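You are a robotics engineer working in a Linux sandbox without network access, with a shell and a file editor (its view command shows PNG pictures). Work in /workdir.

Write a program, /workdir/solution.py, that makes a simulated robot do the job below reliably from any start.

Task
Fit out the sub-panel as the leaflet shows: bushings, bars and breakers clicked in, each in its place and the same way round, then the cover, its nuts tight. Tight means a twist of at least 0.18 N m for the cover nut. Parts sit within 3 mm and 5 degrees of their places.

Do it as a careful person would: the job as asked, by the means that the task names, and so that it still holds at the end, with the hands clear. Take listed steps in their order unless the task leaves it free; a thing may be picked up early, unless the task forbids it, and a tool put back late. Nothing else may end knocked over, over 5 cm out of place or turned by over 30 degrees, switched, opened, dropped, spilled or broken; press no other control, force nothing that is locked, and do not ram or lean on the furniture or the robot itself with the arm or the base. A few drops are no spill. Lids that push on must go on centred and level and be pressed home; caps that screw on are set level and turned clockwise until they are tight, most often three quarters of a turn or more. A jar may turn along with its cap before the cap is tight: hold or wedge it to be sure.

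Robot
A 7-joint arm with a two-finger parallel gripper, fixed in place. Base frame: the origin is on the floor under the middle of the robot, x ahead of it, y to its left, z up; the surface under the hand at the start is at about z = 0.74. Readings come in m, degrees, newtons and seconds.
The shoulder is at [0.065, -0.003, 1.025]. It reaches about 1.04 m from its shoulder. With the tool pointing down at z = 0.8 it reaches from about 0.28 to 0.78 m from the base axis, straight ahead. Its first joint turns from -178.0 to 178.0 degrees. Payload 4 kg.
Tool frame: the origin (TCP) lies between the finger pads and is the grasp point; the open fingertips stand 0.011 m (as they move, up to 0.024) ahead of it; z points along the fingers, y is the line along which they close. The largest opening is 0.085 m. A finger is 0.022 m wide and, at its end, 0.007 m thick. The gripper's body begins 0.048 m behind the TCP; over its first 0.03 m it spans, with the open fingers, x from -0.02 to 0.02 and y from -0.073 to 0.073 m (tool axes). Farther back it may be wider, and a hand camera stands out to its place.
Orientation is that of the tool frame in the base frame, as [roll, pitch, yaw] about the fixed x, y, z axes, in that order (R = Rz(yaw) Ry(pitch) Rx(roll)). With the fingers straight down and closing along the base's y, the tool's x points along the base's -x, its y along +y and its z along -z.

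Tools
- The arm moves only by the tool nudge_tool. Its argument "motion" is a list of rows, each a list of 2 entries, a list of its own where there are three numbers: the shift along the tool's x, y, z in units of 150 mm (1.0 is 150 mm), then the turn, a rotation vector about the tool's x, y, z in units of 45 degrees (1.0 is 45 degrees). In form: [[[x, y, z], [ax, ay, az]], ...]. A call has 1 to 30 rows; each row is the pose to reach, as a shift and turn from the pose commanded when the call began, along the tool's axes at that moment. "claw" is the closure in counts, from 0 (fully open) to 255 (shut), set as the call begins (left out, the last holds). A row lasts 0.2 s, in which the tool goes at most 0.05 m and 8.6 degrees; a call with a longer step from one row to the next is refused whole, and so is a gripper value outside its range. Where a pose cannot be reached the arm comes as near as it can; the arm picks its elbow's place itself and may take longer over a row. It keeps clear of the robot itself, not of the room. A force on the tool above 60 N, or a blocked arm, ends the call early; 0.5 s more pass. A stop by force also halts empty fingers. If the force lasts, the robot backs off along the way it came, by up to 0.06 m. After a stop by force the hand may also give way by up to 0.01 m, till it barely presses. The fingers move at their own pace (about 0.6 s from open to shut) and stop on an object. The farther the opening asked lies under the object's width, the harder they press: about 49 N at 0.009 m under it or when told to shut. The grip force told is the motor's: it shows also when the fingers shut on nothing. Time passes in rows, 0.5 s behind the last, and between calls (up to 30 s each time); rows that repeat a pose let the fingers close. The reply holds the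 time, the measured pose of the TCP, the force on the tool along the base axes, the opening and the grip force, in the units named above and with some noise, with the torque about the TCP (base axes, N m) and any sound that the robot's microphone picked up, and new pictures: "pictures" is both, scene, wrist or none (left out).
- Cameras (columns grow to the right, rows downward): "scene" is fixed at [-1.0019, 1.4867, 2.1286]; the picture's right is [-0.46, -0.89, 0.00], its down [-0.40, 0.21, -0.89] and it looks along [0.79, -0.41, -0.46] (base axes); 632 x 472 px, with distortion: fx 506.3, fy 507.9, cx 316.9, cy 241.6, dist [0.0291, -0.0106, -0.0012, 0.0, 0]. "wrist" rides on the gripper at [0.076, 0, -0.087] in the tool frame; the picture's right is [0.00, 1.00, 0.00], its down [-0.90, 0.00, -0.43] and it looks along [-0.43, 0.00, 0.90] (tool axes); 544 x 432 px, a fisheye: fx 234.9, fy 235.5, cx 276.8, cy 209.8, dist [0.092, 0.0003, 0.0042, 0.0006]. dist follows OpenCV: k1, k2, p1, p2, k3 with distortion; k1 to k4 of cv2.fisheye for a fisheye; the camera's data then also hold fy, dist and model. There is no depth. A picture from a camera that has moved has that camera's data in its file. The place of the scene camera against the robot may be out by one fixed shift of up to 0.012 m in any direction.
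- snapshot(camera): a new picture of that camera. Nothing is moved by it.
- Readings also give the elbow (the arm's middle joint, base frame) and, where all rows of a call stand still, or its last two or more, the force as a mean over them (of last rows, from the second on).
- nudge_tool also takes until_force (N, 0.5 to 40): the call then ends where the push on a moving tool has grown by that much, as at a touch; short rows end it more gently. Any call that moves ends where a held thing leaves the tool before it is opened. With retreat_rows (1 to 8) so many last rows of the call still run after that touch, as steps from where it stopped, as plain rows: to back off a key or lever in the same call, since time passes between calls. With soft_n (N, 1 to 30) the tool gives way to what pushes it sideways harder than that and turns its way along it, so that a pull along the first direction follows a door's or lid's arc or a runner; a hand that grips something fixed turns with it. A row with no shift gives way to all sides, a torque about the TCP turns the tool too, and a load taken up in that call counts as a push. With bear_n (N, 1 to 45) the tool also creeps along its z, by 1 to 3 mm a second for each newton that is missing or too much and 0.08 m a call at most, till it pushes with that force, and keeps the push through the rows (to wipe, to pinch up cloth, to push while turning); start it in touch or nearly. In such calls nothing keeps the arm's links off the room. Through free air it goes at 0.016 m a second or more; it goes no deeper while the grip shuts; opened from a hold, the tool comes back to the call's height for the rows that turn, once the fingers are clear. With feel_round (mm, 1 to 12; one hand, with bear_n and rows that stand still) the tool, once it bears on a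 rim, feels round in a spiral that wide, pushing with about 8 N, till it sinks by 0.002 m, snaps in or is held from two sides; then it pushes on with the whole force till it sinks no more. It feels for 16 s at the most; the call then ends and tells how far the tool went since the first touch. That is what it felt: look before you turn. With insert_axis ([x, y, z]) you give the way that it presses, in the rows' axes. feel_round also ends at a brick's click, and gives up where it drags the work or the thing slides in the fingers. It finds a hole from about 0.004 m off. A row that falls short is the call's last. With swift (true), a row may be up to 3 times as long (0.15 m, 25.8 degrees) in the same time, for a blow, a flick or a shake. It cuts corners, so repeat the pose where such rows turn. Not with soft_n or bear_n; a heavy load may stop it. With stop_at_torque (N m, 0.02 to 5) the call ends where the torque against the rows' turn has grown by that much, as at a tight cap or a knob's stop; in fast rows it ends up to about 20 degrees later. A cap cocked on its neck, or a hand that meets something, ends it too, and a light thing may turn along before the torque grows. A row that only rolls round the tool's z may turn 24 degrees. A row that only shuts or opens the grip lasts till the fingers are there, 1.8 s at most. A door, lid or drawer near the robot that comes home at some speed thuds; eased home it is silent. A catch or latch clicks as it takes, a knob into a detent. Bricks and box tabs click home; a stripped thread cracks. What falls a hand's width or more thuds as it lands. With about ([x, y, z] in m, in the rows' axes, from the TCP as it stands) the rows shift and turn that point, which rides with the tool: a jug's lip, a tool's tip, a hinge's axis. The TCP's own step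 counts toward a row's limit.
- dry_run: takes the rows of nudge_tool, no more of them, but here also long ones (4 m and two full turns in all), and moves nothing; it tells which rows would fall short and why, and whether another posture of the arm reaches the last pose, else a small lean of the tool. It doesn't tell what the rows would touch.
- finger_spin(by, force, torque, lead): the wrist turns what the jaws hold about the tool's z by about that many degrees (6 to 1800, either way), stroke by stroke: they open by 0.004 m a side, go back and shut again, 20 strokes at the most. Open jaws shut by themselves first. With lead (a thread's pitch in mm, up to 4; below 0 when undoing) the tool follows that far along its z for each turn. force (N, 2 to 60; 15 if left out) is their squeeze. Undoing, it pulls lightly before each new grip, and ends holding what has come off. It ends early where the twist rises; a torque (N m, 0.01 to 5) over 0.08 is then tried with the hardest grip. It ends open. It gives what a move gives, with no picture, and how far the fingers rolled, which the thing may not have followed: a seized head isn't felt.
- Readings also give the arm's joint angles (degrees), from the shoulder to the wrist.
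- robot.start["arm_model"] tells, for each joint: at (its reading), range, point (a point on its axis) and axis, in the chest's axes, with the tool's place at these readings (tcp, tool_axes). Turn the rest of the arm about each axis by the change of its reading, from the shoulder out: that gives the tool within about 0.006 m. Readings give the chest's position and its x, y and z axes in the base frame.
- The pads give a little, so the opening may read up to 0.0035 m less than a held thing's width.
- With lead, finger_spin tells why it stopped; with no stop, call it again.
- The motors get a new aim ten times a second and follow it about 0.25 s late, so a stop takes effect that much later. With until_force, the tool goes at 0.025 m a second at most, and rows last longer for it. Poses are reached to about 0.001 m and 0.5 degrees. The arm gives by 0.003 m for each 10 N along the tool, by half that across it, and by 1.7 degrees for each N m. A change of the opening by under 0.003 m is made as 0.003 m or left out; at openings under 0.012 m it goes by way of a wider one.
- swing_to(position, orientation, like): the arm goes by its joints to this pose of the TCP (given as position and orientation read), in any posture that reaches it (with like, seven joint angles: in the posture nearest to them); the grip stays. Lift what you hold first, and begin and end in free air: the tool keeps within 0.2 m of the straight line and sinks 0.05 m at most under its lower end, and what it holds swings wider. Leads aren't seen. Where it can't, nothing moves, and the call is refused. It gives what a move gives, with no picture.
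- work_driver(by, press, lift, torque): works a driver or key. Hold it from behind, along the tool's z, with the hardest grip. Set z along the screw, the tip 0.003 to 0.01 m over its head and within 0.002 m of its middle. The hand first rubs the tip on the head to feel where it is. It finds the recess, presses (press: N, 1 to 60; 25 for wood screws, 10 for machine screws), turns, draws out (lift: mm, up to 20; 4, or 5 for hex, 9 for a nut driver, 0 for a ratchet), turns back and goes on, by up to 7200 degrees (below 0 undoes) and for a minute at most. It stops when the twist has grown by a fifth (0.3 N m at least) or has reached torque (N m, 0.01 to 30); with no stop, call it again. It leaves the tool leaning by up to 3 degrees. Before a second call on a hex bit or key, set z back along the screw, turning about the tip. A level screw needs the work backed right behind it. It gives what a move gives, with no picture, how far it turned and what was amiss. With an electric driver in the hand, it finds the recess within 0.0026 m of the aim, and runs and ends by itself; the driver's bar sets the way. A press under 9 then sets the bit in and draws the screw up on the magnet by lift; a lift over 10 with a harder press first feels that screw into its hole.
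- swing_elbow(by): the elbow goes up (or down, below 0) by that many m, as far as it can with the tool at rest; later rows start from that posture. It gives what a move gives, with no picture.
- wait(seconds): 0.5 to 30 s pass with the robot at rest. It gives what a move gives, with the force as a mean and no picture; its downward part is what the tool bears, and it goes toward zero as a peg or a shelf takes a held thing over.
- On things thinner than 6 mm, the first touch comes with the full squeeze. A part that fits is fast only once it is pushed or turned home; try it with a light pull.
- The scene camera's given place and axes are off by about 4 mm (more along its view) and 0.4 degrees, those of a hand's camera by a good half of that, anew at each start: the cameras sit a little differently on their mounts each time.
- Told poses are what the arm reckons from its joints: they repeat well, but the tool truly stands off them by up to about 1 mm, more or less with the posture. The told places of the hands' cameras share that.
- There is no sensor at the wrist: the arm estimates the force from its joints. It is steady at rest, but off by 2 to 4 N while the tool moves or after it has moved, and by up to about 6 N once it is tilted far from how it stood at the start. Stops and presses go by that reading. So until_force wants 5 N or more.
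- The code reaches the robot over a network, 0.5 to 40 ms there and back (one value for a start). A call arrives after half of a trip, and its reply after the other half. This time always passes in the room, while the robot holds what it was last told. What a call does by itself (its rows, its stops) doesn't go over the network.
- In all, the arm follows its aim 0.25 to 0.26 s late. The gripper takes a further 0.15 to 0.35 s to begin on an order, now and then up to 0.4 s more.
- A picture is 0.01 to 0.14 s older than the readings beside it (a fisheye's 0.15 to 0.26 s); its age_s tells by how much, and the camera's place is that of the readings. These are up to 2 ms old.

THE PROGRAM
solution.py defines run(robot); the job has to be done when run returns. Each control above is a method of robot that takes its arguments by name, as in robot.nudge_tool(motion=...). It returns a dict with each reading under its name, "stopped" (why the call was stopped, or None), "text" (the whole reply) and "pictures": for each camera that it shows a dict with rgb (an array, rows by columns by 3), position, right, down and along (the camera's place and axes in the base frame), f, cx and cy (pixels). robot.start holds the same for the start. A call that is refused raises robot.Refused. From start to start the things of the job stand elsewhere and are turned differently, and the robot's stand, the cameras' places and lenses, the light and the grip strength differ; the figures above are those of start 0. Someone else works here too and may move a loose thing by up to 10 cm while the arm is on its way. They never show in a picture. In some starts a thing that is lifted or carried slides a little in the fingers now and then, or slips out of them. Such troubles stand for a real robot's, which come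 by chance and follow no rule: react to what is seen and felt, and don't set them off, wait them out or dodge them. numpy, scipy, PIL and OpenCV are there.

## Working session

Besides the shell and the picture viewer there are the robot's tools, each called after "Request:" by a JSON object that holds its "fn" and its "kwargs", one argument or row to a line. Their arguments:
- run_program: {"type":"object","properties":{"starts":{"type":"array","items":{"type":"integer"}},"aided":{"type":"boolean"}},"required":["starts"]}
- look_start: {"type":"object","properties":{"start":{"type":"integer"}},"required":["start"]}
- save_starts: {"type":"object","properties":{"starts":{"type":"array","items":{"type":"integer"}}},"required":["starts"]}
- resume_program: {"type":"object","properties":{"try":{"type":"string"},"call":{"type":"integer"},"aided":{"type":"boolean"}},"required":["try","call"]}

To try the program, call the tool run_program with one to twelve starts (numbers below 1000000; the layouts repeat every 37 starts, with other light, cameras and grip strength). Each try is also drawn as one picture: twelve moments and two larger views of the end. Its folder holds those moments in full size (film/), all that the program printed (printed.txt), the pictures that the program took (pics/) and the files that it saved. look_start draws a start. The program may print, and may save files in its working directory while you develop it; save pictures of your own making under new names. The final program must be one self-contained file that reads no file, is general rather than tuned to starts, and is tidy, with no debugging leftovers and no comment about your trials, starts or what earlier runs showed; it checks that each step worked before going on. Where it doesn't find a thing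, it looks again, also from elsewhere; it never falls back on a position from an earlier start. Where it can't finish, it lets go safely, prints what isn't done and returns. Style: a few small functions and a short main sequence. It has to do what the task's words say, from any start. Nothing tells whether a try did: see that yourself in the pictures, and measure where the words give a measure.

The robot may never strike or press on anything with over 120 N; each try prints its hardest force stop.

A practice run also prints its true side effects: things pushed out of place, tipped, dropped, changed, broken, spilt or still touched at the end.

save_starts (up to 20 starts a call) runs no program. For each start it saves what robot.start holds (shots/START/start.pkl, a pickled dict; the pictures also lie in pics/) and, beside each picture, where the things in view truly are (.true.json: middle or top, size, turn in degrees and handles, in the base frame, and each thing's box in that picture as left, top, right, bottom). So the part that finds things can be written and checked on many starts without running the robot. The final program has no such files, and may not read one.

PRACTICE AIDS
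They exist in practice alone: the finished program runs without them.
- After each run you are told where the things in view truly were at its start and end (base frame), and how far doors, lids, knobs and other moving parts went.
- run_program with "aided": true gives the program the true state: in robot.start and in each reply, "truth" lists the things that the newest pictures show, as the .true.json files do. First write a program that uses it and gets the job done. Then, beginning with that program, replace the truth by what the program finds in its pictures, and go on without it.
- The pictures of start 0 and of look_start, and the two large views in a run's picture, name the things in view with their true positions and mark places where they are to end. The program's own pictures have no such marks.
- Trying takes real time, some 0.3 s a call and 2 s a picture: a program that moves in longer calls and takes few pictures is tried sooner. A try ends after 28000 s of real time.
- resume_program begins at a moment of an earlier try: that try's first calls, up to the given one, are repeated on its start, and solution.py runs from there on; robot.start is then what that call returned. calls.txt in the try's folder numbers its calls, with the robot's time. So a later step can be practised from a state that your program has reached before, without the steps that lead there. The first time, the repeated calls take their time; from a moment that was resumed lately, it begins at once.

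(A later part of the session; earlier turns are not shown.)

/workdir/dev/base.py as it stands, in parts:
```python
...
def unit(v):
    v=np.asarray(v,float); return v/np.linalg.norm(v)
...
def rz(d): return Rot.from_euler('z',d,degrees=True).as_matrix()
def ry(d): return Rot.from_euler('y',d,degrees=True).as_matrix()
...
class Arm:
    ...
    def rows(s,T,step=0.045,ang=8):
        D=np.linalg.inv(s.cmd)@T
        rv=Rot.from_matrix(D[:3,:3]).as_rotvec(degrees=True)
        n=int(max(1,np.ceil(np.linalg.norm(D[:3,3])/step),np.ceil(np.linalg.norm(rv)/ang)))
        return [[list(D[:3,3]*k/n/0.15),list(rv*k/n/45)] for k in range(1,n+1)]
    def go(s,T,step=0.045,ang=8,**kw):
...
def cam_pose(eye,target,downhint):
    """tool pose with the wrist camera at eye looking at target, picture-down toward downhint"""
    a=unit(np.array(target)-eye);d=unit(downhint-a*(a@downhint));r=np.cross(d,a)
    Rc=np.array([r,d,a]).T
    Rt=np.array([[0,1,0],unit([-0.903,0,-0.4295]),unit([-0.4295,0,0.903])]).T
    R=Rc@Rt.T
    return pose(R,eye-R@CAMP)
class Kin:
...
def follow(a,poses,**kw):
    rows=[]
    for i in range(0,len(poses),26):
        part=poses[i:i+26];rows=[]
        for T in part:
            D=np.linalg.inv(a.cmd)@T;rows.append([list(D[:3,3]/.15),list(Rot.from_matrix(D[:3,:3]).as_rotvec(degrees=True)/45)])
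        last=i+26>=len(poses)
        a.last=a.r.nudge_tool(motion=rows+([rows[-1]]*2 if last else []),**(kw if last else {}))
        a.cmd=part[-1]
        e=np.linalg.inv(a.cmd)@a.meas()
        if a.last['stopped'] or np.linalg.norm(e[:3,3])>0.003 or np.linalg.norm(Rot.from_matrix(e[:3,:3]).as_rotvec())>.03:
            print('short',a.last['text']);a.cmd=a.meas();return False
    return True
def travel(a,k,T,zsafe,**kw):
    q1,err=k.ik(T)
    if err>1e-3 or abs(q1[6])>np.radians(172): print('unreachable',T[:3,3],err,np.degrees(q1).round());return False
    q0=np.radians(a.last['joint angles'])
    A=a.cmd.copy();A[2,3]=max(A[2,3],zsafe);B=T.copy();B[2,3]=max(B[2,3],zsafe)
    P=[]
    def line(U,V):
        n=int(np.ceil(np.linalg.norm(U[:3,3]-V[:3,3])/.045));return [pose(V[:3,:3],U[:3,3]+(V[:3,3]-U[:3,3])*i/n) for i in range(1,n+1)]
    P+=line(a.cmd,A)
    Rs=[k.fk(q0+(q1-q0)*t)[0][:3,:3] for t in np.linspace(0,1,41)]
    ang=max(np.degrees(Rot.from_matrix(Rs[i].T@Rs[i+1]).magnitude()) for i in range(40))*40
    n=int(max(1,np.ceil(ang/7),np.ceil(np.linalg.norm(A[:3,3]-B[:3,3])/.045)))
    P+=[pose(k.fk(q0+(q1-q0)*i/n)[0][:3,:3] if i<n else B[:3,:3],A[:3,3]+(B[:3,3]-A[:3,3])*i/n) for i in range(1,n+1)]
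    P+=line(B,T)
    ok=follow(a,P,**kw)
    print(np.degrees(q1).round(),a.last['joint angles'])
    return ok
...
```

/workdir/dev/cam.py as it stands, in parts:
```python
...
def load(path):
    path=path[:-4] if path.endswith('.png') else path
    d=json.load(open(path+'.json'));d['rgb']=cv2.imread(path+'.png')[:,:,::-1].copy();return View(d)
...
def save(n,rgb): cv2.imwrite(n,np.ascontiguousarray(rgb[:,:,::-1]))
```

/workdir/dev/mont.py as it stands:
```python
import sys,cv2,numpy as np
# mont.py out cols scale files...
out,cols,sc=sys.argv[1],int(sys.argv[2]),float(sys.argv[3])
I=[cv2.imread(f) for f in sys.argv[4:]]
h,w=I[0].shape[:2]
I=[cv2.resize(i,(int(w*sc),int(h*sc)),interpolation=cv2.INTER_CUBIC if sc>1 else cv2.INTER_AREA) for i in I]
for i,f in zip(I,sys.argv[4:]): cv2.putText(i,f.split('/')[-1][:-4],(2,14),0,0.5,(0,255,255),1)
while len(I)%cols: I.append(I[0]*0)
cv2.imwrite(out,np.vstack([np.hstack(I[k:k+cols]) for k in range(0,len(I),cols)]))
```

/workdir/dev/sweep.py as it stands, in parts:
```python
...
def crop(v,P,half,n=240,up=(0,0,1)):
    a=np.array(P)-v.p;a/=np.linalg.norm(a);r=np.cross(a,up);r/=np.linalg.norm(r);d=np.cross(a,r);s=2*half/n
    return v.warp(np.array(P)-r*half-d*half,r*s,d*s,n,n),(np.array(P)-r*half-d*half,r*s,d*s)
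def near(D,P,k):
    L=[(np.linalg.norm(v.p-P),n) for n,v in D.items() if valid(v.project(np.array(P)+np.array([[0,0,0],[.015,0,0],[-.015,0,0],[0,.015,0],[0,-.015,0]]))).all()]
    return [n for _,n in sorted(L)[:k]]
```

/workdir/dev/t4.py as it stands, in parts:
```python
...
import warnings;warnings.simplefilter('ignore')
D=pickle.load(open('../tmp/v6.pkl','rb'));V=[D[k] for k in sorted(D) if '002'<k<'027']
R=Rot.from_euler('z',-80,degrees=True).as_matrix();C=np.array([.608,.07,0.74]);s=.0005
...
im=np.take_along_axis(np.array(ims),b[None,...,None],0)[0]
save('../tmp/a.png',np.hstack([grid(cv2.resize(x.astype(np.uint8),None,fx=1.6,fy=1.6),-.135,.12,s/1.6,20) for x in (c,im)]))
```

View /workdir/tmp/a.png

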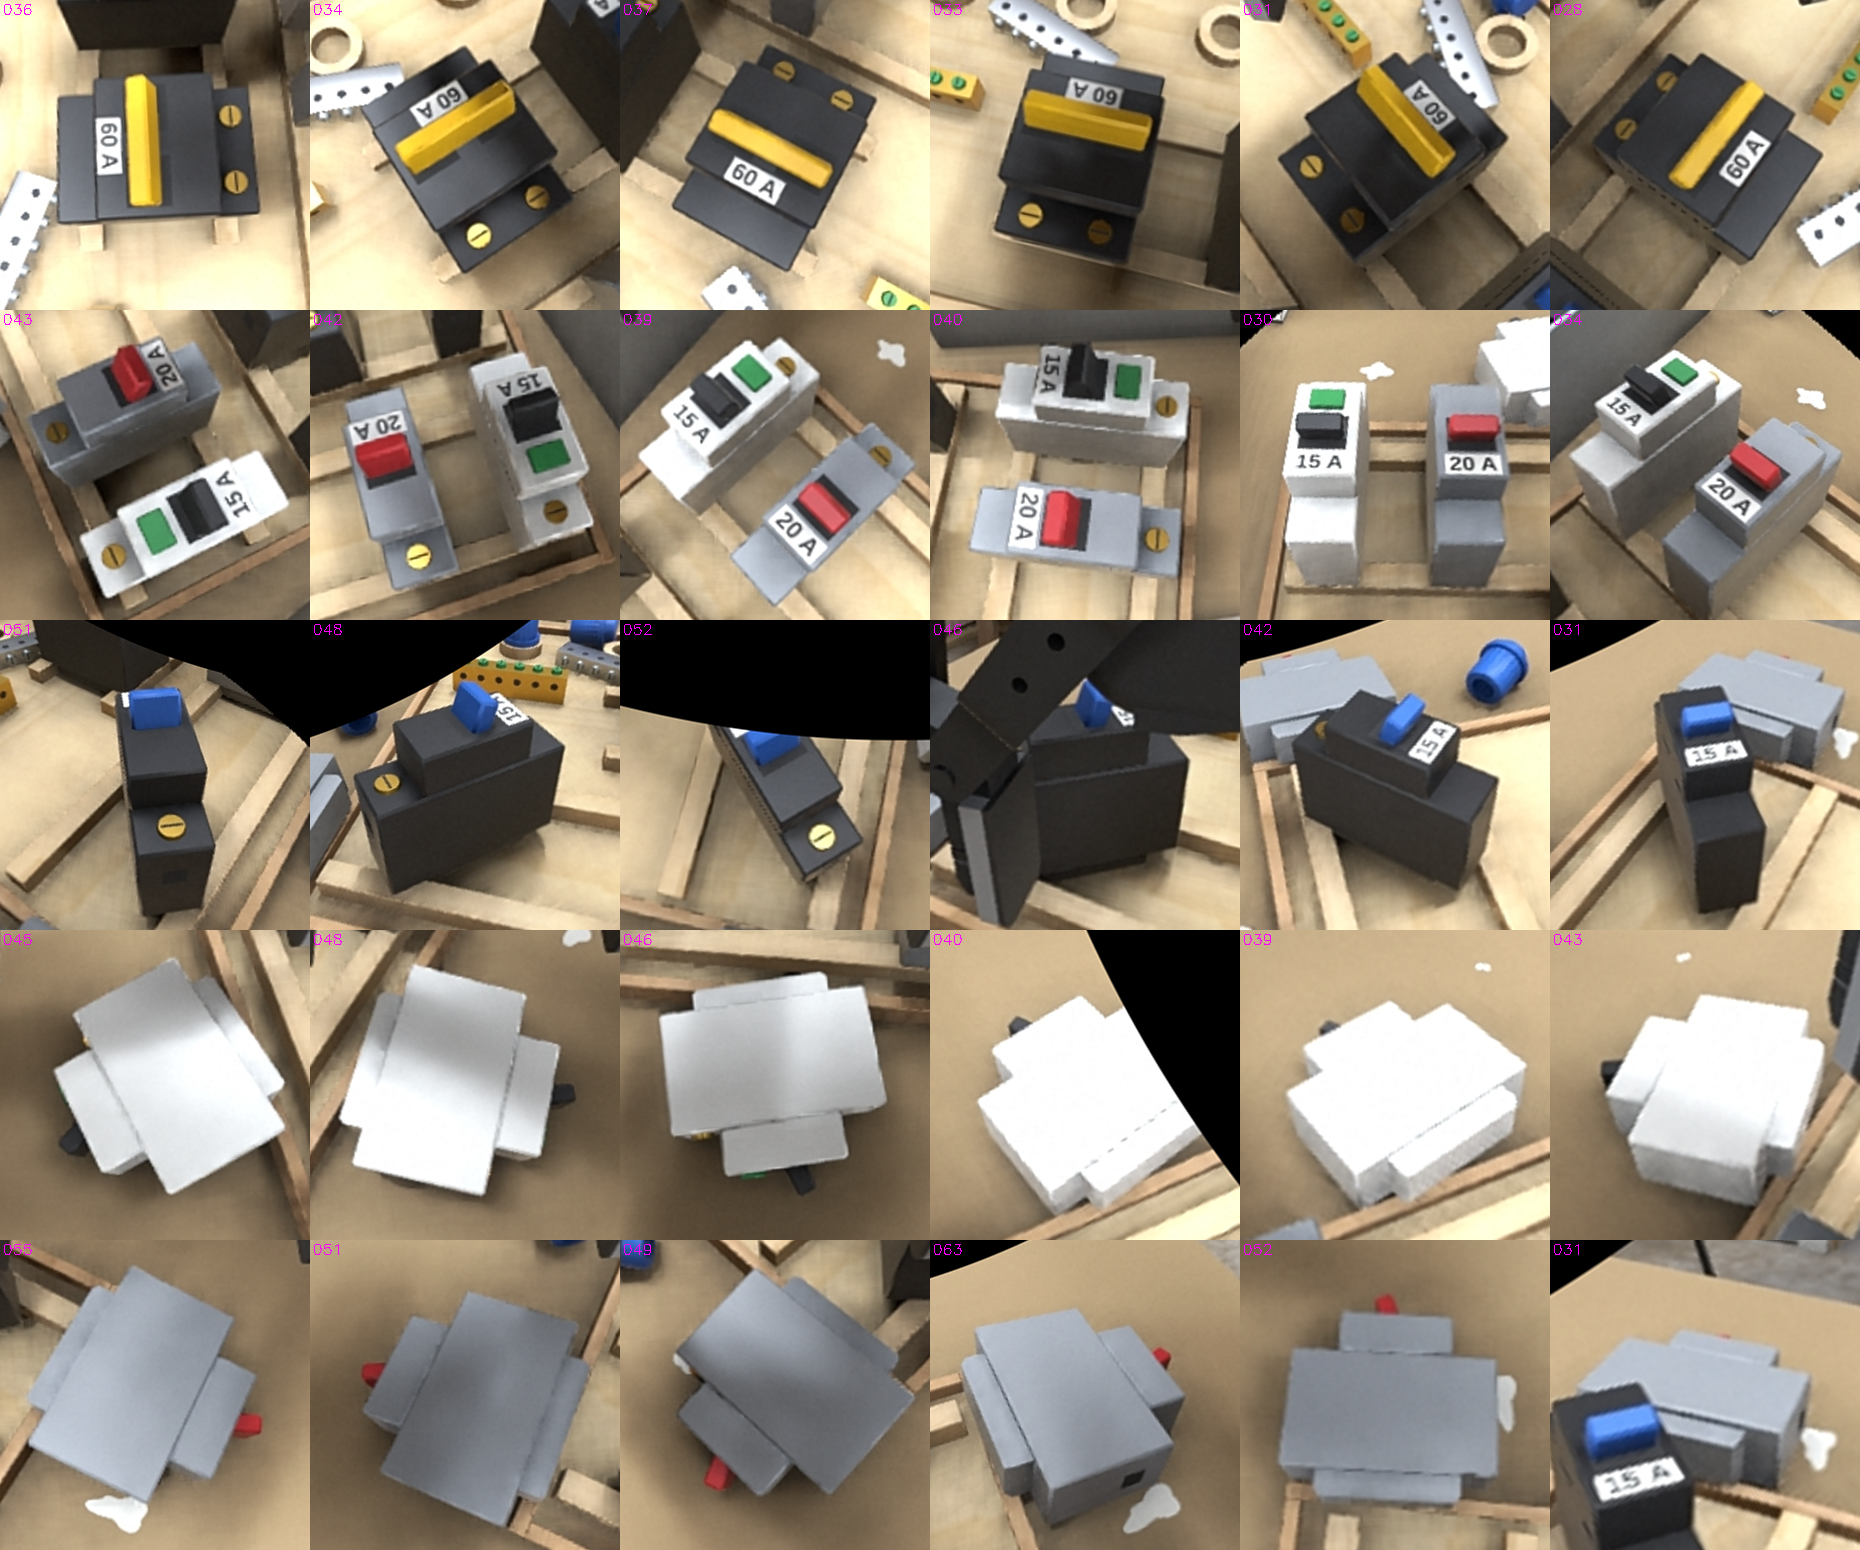

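```bash
cd /workdir/dev; cat > t5.py <<'E'
from sweep import *
D=pickle.load(open('../tmp/v6.pkl','rb'));rows=[]
for P,h in (([.412,-.305,.764],.028),([.529,-.394,.753],.028),([.48,-.303,.756],.045),([.436,-.238,.752],.045),([.413,.352,.753],.022)):
    r=[]
    for n in near(D,P,6):
        im=crop(D[n],P,h,280)[0];cv2.putText(im,n,(2,14),0,.5,(255,0,255));r.append(im)
    rows.append(np.hstack(r))
r=[D[n].rgb for n in ('068','072','074')]
rows.append(cv2.resize(np.hstack(r),(1680,445)))
save('../tmp/a.png',np.vstack(rows))
E
python3 t5.py
```

```text
(no output)
```

View /workdir/tmp/a.png

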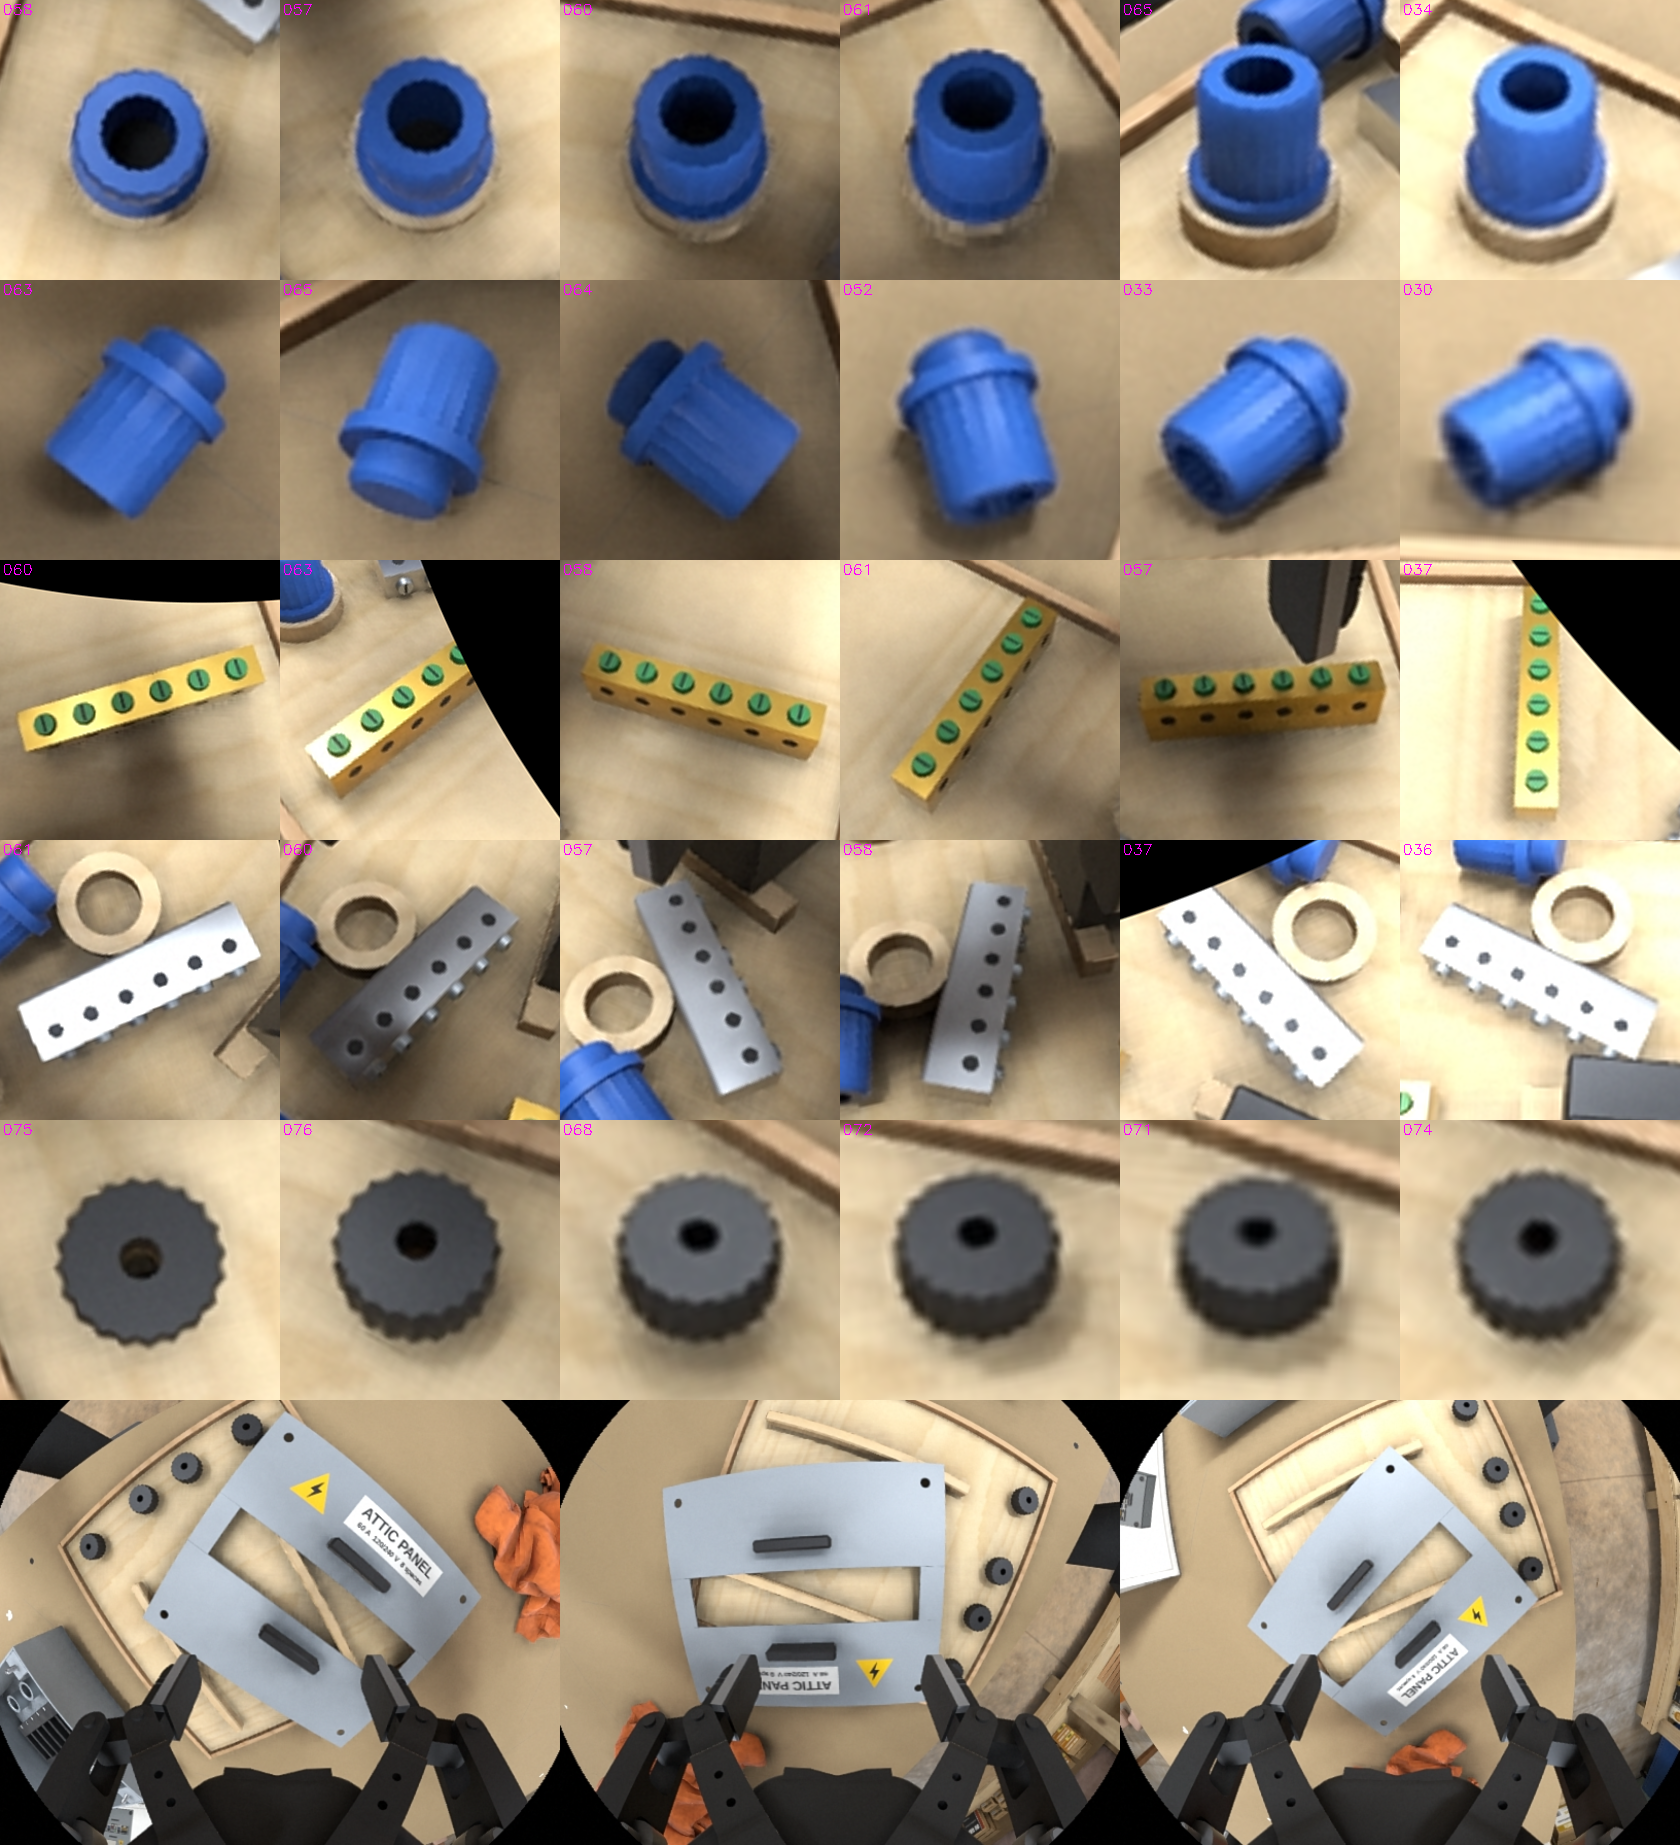

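```bash
cd /workdir; cat > dev/ex4.py <<'E'
def joints(T):
    w=T[:3,3]-0.3095*T[:3,2]-[.06,0,1.025];d=np.linalg.norm(w)
    if d>0.72: return None
    j1=np.degrees(np.arctan2(w[1],w[0]));j4=np.degrees(np.arccos((d*d-.4208**2-.3143**2)/(2*.4208*.3143)))
    j2=np.degrees(np.arccos(w[2]/d)-np.arctan2(.3143*np.sin(np.radians(j4)),.4208+.3143*np.cos(np.radians(j4))))
    a,b,c=Rot.from_matrix((rz(j1)@ry(j2+j4)).T@T[:3,:3]@rz(180)).as_euler('ZYZ',degrees=True)
    q=np.array([j1,j2,0,j4,-a,b,-c])
    return q if abs(a)<100 and 15<b<112 and abs(c)<160 and j4<140 else None
def run(robot):
    a=Arm(robot);k=Kin(robot.start)
    def u(y): return np.array([np.cos(np.radians(y)),np.sin(np.radians(y)),0])
    Z=np.array([0,0,1.])
    def swing(T):
        q=joints(T)
        a.last=robot.swing_to(position=list(T[:3,3]),orientation=list(Rot.from_matrix(T[:3,:3]).as_euler('xyz',degrees=True)),like=list(q));a.cmd=T
    def aim(eye,P,roll):
        d=unit(P-eye);h=u(roll);h=unit(h-d*(h@d))
        return cam_pose(eye,eye+d+0.26*h,h)
    S=np.array([.06,0,0])
    truth={}
    def note(r):
        for t in r.get('truth',[]): truth[(t['name'],tuple(t['centre']))]=t
    note(robot.start)
    for i,az in enumerate((85,50,15,-20)):
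        T=aim(S+u(az)*.56+Z*1.22,S+u(az)*.6+Z*.74,az+180)
        if i==0:
            A=a.cmd.copy();A[2,3]=1.12;a.go(A);swing(T)
        travel(a,k,T,0.9,pictures='wrist');note(a.last)
    L=list(truth.values())
    can=np.array([t for t in L if t['name']=='sub-panel can'][0]['centre'])
    cover=np.array([t for t in L if t['name']=='panel cover'][0]['centre'])
    parts=np.array([t['centre'] for t in L if 'cover' not in t['name'] and 'can' not in t['name']])
    def look(P,h,side,lean,roll):
        az=np.degrees(np.arctan2(P[1],P[0]-.06))
        for back in np.arange(0,.3,.02):
            eye=P+Z*h+u(az+side)*lean-u(az)*back
            T=aim(eye,P,az+roll)
            if joints(T) is not None and np.hypot(*(eye-S)[:2])<(0.8 if az<np.degrees(np.arctan2(can[1],can[0]-.06))-20 else .72):
                travel(a,k,T,0.9,pictures='wrist');return
        print('no view',P)
    m=(parts.min(0)+parts.max(0))/2;az=np.degrees(np.arctan2(m[1],m[0]-.06))
    for off,side,roll in ((-.08,-135,90),(.1,-60,120),(.1,60,180),(0,0,180),(-.08,135,-100),(-.08,180,-70)):
        look(m+u(az)*off,.27,side,.12 if side else 0,roll)
    for side,lean,roll in ((90,.05,-60),(180,.08,-110),(0,.03,180),(-90,.06,110),(-135,.08,50)): look(can,.24,side,lean,roll)
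    for side,lean,roll in ((-120,.1,110),(0,0,180),(150,.12,-110)): look(cover*.6+.4*(cover-unit((cover-S)*[1,1,0])*.2),.28,side,lean,roll)
    yaw=[t['yaw'] for t in L if 'breaker' in t['name'] and t['tilt']==0 and t['yaw'] in (-45,-90)][0]+90
    look(can+u(yaw)*.2+u(yaw-90)*.1+Z*.02,.17,180,.13,50)
    json.dump(L,open('truth.json','w'))
E
cat dev/base.py dev/ex4.py | sed "s/^    print(np.degrees(q1).round(),a.last\['joint angles'\])//; s/print('short',a.last\['text'\])/print('short',a.last['joint angles'])/" > solution.py
```

```text
(no output)
```

Request:
{"fn": "run_program", "kwargs": {
  "starts": [0,5,11,14],
  "aided": true
}}

```text
start 0: the program ran to its end; ended at 66 s after 22 calls; force stops 0; side effects: none; picture: runs/007_start0/film.png
truly, at the start (base frame, m): sub-panel can middle [0.47, 0.509, 0.781], turned -40.0 degrees; panel cover middle [0.158, 0.751, 0.766], turned -13.0 degrees; double breaker middle [0.609, 0.251, 0.787], turned -45.0 degrees; lighting breaker middle [0.7, 0.311, 0.787], turned -45.0 degrees; cover nut middle [0.069, 0.642, 0.753], turned -45.0 degrees; arc fault breaker middle [0.626, 0.385, 0.787], turned -45.0 degrees; outlet breaker middle [0.774, 0.238, 0.787], turned -45.0 degrees; lighting breaker middle [0.555, 0.305, 0.787], turned -45.0 degrees; outlet breaker middle [0.761, 0.082, 0.752], turned -132.0 degrees; arc fault breaker middle [0.791, 0.366, 0.752], turned -48.0 degrees; neutral bar middle [0.684, 0.209, 0.752], turned -71.0 degrees; cable bushing middle [0.709, 0.112, 0.756], turned -68.0 degrees; cable bushing middle [0.556, 0.168, 0.764], turned -45.0 degrees; cover nut middle [0.154, 0.557, 0.753], turned -45.0 degrees; cover nut middle [0.112, 0.6, 0.753], turned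 -45.0 degrees; cover nut middle [0.341, 0.624, 0.753], turned 165.0 degrees
truly, at the end (base frame, m): sub-panel can middle [0.47, 0.509, 0.781], turned -40.0 degrees; panel cover middle [0.158, 0.751, 0.766], turned -13.0 degrees; double breaker middle [0.609, 0.251, 0.787], turned -45.0 degrees; lighting breaker middle [0.7, 0.311, 0.787], turned -45.0 degrees; cover nut middle [0.069, 0.642, 0.753], turned -45.0 degrees; arc fault breaker middle [0.626, 0.385, 0.787], turned -45.0 degrees; outlet breaker middle [0.774, 0.238, 0.787], turned -45.0 degrees; lighting breaker middle [0.555, 0.305, 0.787], turned -45.0 degrees; cable bushing middle [0.634, 0.092, 0.759], turned 156.0 degrees; outlet breaker middle [0.761, 0.082, 0.752], turned -132.0 degrees; arc fault breaker middle [0.791, 0.366, 0.752], turned -48.0 degrees; ground bar middle [0.62, 0.158, 0.752], turned -66.0 degrees; cable bushing middle [0.709, 0.112, 0.756], turned -68.0 degrees; cable bushing middle [0.556, 0.168, 0.764], turned -45.0 degrees; cover nut middle [0.154, 0.557, 0.753], turned -45.0 degrees; cover nut middle [0.112, 0.6, 0.753], turned -45.0 degrees

start 5: the program ran to its end; ended at 65 s after 22 calls; force stops 0; side effects: none; picture: runs/007_start5/film.png
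truly, at the start (base frame, m): sub-panel can middle [0.451, 0.463, 0.781], turned -43.0 degrees; panel cover middle [0.201, 0.697, 0.769], turned 156.0 degrees; double breaker middle [0.573, 0.216, 0.787], turned -45.0 degrees; lighting breaker middle [0.665, 0.276, 0.787], turned -45.0 degrees; cover nut middle [0.029, 0.606, 0.753], turned -39.0 degrees; arc fault breaker middle [0.591, 0.349, 0.787], turned -45.0 degrees; outlet breaker middle [0.793, 0.173, 0.78], turned 129.0 degrees; lighting breaker middle [0.52, 0.27, 0.787], turned -45.0 degrees; cable bushing middle [0.55, 0.094, 0.759], turned 109.0 degrees; outlet breaker middle [0.628, 0.313, 0.787], turned -45.0 degrees; arc fault breaker middle [0.776, 0.325, 0.752], turned 37.0 degrees; ground bar middle [0.617, 0.111, 0.752], turned -54.0 degrees; neutral bar middle [0.663, 0.164, 0.756], turned -45.0 degrees; cable bushing middle [0.433, 0.186, 0.76], turned -140.0 degrees; cable bushing middle [0.53, 0.16, 0.759], turned 73.0 degrees; cover nut middle [0.122, 0.531, 0.753], turned -39.0 degrees
truly, at the end (base frame, m): sub-panel can middle [0.451, 0.463, 0.781], turned -43.0 degrees; panel cover middle [0.201, 0.697, 0.769], turned 156.0 degrees; double breaker middle [0.573, 0.216, 0.787], turned -45.0 degrees; lighting breaker middle [0.665, 0.276, 0.787], turned -45.0 degrees; cover nut middle [0.029, 0.606, 0.753], turned -39.0 degrees; arc fault breaker middle [0.591, 0.349, 0.787], turned -45.0 degrees; outlet breaker middle [0.793, 0.173, 0.78], turned 129.0 degrees; lighting breaker middle [0.52, 0.27, 0.787], turned -45.0 degrees; cable bushing middle [0.55, 0.094, 0.759], turned 109.0 degrees; outlet breaker middle [0.628, 0.313, 0.787], turned -45.0 degrees; arc fault breaker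 middle [0.776, 0.325, 0.752], turned 37.0 degrees; ground bar middle [0.617, 0.111, 0.752], turned -54.0 degrees; neutral bar middle [0.663, 0.164, 0.756], turned -45.0 degrees; cable bushing middle [0.433, 0.186, 0.76], turned -140.0 degrees; cable bushing middle [0.53, 0.16, 0.759], turned 73.0 degrees; cover nut middle [0.122, 0.531, 0.753], turned -39.0 degrees

start 11: the program ran to its end; ended at 68 s after 22 calls; force stops 0; side effects: none; picture: runs/007_start11/film.png
truly, at the start (base frame, m): sub-panel can middle [0.628, 0.033, 0.781], turned 93.0 degrees; panel cover middle [0.637, 0.353, 0.767], turned 92.0 degrees; double breaker middle [0.727, -0.296, 0.765], turned -68.0 degrees; lighting breaker middle [0.613, -0.27, 0.787], turned -90.0 degrees; cover nut middle [0.411, 0.437, 0.753], turned -90.0 degrees; arc fault breaker middle [0.614, -0.166, 0.787], turned -90.0 degrees; outlet breaker middle [0.464, -0.44, 0.756], turned -90.0 degrees; lighting breaker middle [0.506, -0.227, 0.787], turned -104.0 degrees; cable bushing middle [0.409, -0.348, 0.764], turned -91.0 degrees; outlet breaker middle [0.632, -0.442, 0.756], turned -92.0 degrees; arc fault breaker middle [0.612, -0.322, 0.787], turned -90.0 degrees; ground bar middle [0.477, -0.347, 0.756], turned -90.0 degrees; neutral bar middle [0.532, -0.347, 0.756], turned -90.0 degrees; cable bushing middle [0.445, -0.194, 0.759], turned -103.0 degrees; cable bushing middle [0.41, -0.268, 0.764], turned -91.0 degrees; cover nut middle [0.411, 0.317, 0.753], turned -90.0 degrees
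truly, at the end (base frame, m): sub-panel can middle [0.628, 0.033, 0.781], turned 93.0 degrees; panel cover middle [0.637, 0.353, 0.767], turned 92.0 degrees; double breaker middle [0.727, -0.296, 0.765], turned -68.0 degrees; lighting breaker middle [0.613, -0.27, 0.787], turned -90.0 degrees; cover nut middle [0.411, 0.437, 0.753], turned -90.0 degrees; arc fault breaker middle [0.614, -0.166, 0.787], turned -90.0 degrees; outlet breaker middle [0.464, -0.44, 0.756], turned -90.0 degrees; lighting breaker middle [0.506, -0.227, 0.787], turned -104.0 degrees; cable bushing middle [0.409, -0.348, 0.764], turned -91.0 degrees; outlet breaker middle [0.632, -0.442, 0.756], turned -92.0 degrees; arc fault breaker middle [0.612, -0.322, 0.787], turned -90.0 degrees; ground bar middle [0.477, -0.347, 0.756], turned -90.0 degrees; neutral bar middle [0.532, -0.347, 0.756], turned -90.0 degrees; cable bushing middle [0.445, -0.194, 0.759], turned -103.0 degrees; cable bushing middle [0.41, -0.268, 0.764], turned -91.0 degrees; cover nut middle [0.411, 0.317, 0.753], turned -90.0 degrees

start 14: the program ran to its end; ended at 67 s after 22 calls; force stops 0; side effects: none; picture: runs/007_start14/film.png
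truly, at the start (base frame, m): sub-panel can middle [0.711, 0.173, 0.781], turned -88.0 degrees; panel cover middle [0.713, 0.522, 0.769], turned -74.0 degrees; double breaker middle [0.608, -0.103, 0.787], turned -90.0 degrees; lighting breaker middle [0.813, -0.091, 0.752], turned -7.0 degrees; cover nut middle [0.503, 0.555, 0.753], turned -90.0 degrees; arc fault breaker middle [0.805, -0.303, 0.752], turned -112.0 degrees; outlet breaker middle [0.585, -0.305, 0.752], turned 91.0 degrees; lighting breaker middle [0.608, -0.027, 0.787], turned -90.0 degrees; cable bushing middle [0.497, -0.175, 0.759], turned -30.0 degrees; outlet breaker middle [0.715, -0.073, 0.787], turned -90.0 degrees; arc fault breaker middle [0.715, -0.177, 0.787], turned -90.0 degrees; ground bar middle [0.55, -0.11, 0.752], turned 87.0 degrees; neutral bar middle [0.6, -0.205, 0.752], turned 124.0 degrees; cable bushing middle [0.512, -0.045, 0.764], turned -90.0 degrees; cable bushing middle [0.706, -0.122, 0.76], turned -33.0 degrees; cover nut middle [0.503, 0.435, 0.753], turned -90.0 degrees
truly, at the end (base frame, m): sub-panel can middle [0.711, 0.173, 0.781], turned -88.0 degrees; panel cover middle [0.713, 0.522, 0.769], turned -74.0 degrees; double breaker middle [0.608, -0.103, 0.787], turned -90.0 degrees; lighting breaker middle [0.813, -0.091, 0.752], turned -7.0 degrees; cover nut middle [0.503, 0.555, 0.753], turned -90.0 degrees; arc fault breaker middle [0.805, -0.303, 0.752], turned -112.0 degrees; lighting breaker middle [0.608, -0.027, 0.787], turned -90.0 degrees; outlet breaker middle [0.715, -0.073, 0.787], turned -90.0 degrees; ground bar middle [0.55, -0.11, 0.752], turned 87.0 degrees; cable bushing middle [0.512, -0.045, 0.764], turned -90.0 degrees;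 cable bushing middle [0.706, -0.122, 0.76], turned -33.0 degrees; cover nut middle [0.503, 0.435, 0.753], turned -90.0 degrees; cover nut middle [0.516, 0.515, 0.753], turned 2.0 degrees; cover nut middle [0.513, 0.636, 0.747], turned -91.0 degrees; sub-panel leaflet middle [0.982, 0.153, 0.873], turned -90.0 degrees; breaker board middle [0.62, -0.125, 0.748], turned -90.0 degrees
```

```bash
cd /workdir; cat runs/007_start*/printed.txt; ls runs/007_start14; python3 dev/mont.py tmp/a.png 5 0.7 runs/007_start14/pics/*wrist.png; python3 -c "
import json
for t in json.load(open('runs/007_start14/truth.json')): print(*t.values())" | tail -8
```

```text
calls.txt
film
film.png
pics
printed.txt
solution.py
truth.json
cable bushing [0.497, -0.175, 0.759] [0.029, 0.028, 0.034] -30.0 97 [0.743, 0.775]
outlet breaker [0.715, -0.073, 0.787] [0.024, 0.075, 0.08] -90.0 0 [0.747, 0.827]
arc fault breaker [0.715, -0.177, 0.787] [0.024, 0.075, 0.08] -90.0 0 [0.747, 0.827]
ground bar [0.55, -0.11, 0.752] [0.075, 0.012, 0.02] 87.0 90 [0.746, 0.758]
neutral bar [0.6, -0.205, 0.752] [0.075, 0.012, 0.02] 124.0 90 [0.746, 0.758]
cable bushing [0.512, -0.045, 0.764] [0.029, 0.028, 0.034] -90.0 0 [0.747, 0.781]
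cable bushing [0.706, -0.122, 0.76] [0.029, 0.028, 0.034] -33.0 90 [0.746, 0.774]
cover nut [0.503, 0.435, 0.753] [0.026, 0.026, 0.015] -90.0 0 [0.746, 0.761]
```

View /workdir/tmp/a.png

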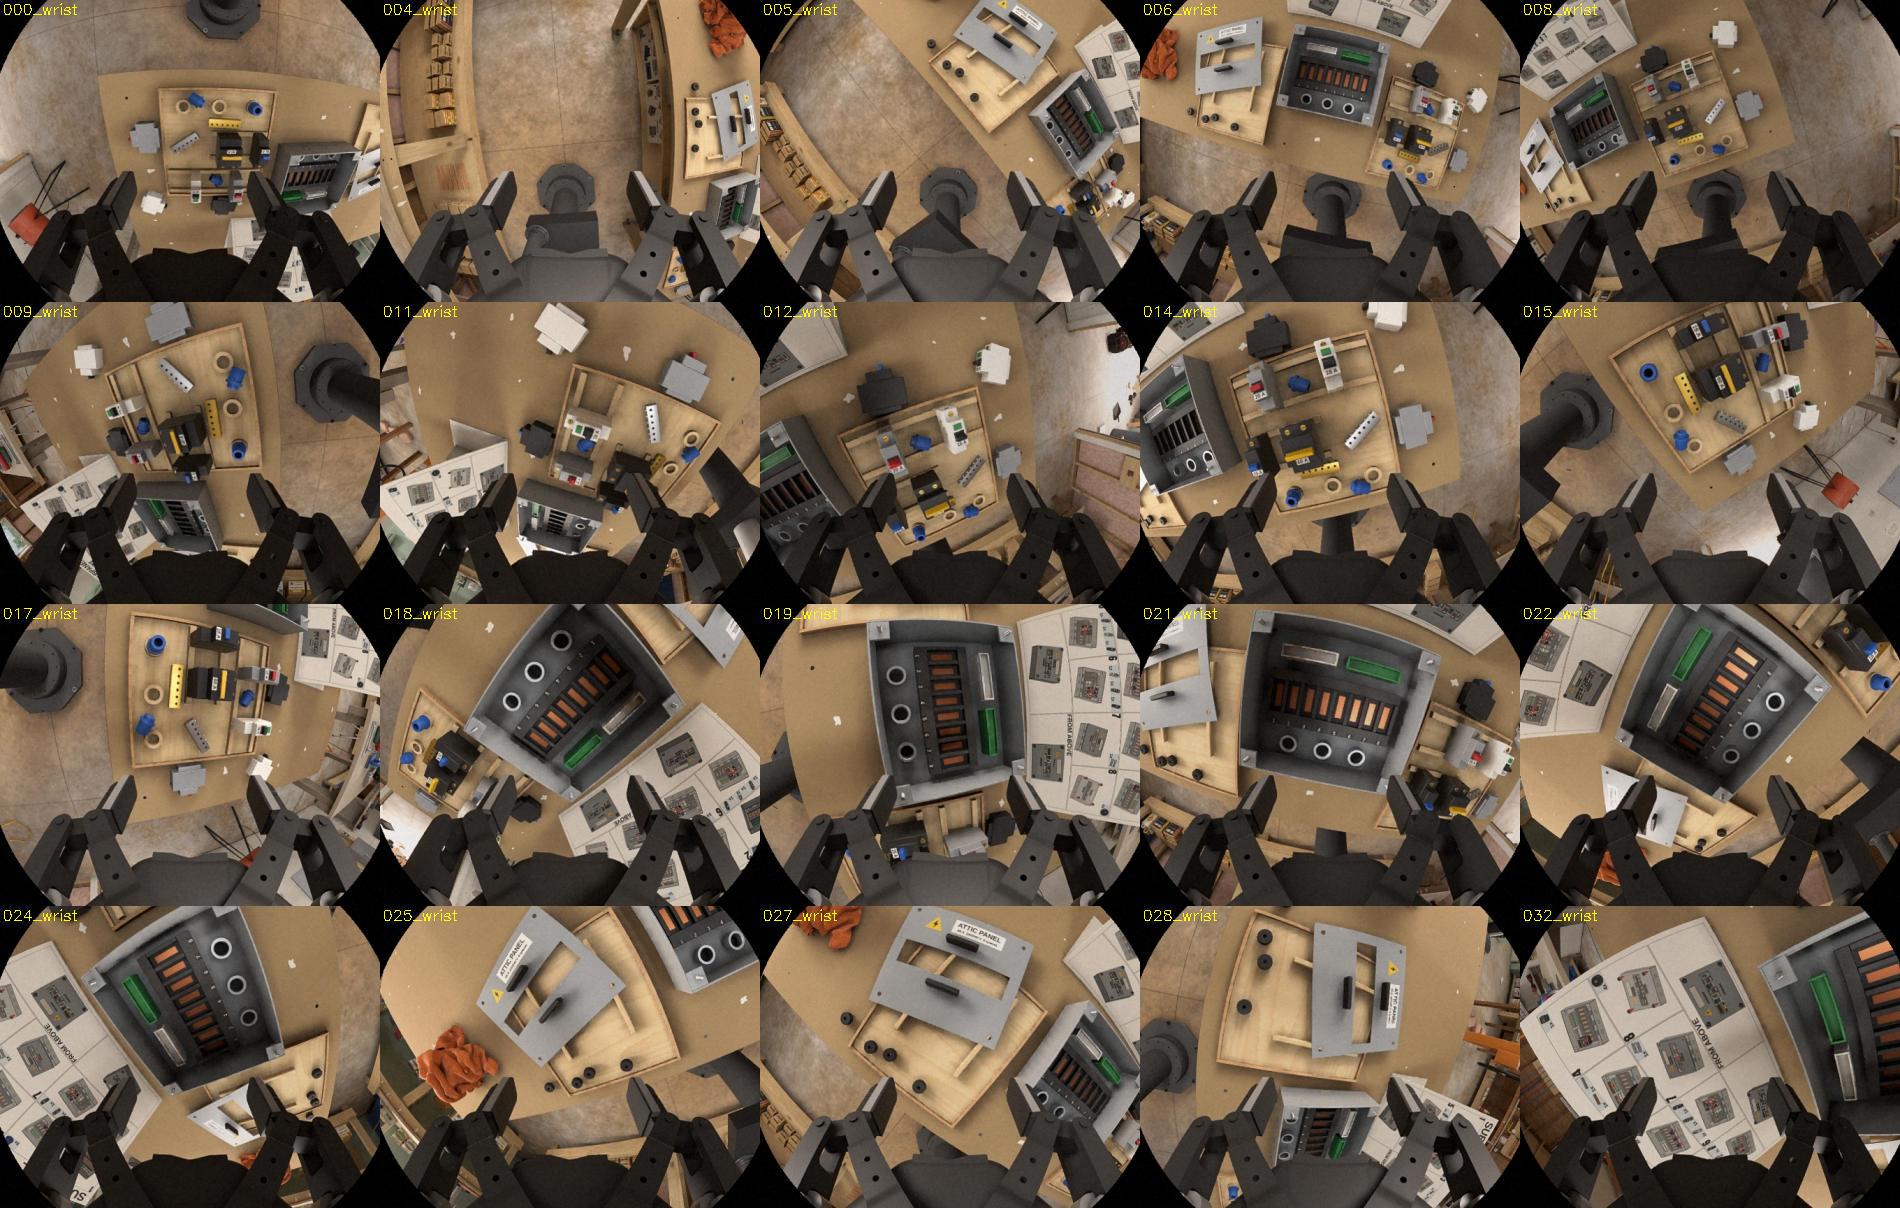

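```bash
cd /workdir; sed -i "s/S+u(az)\*.6+Z\*.74,az+180/S+u(az)*.68+Z*.74,az+180/; s/travel(a,k,T,0.9,pictures='wrist');return/travel(a,k,T,0.9,pictures='wrist');note(a.last);return/; s/json.dump(L,/json.dump(list(truth.values()),/" solution.py dev/ex4.py
```

```text
(no output)
```

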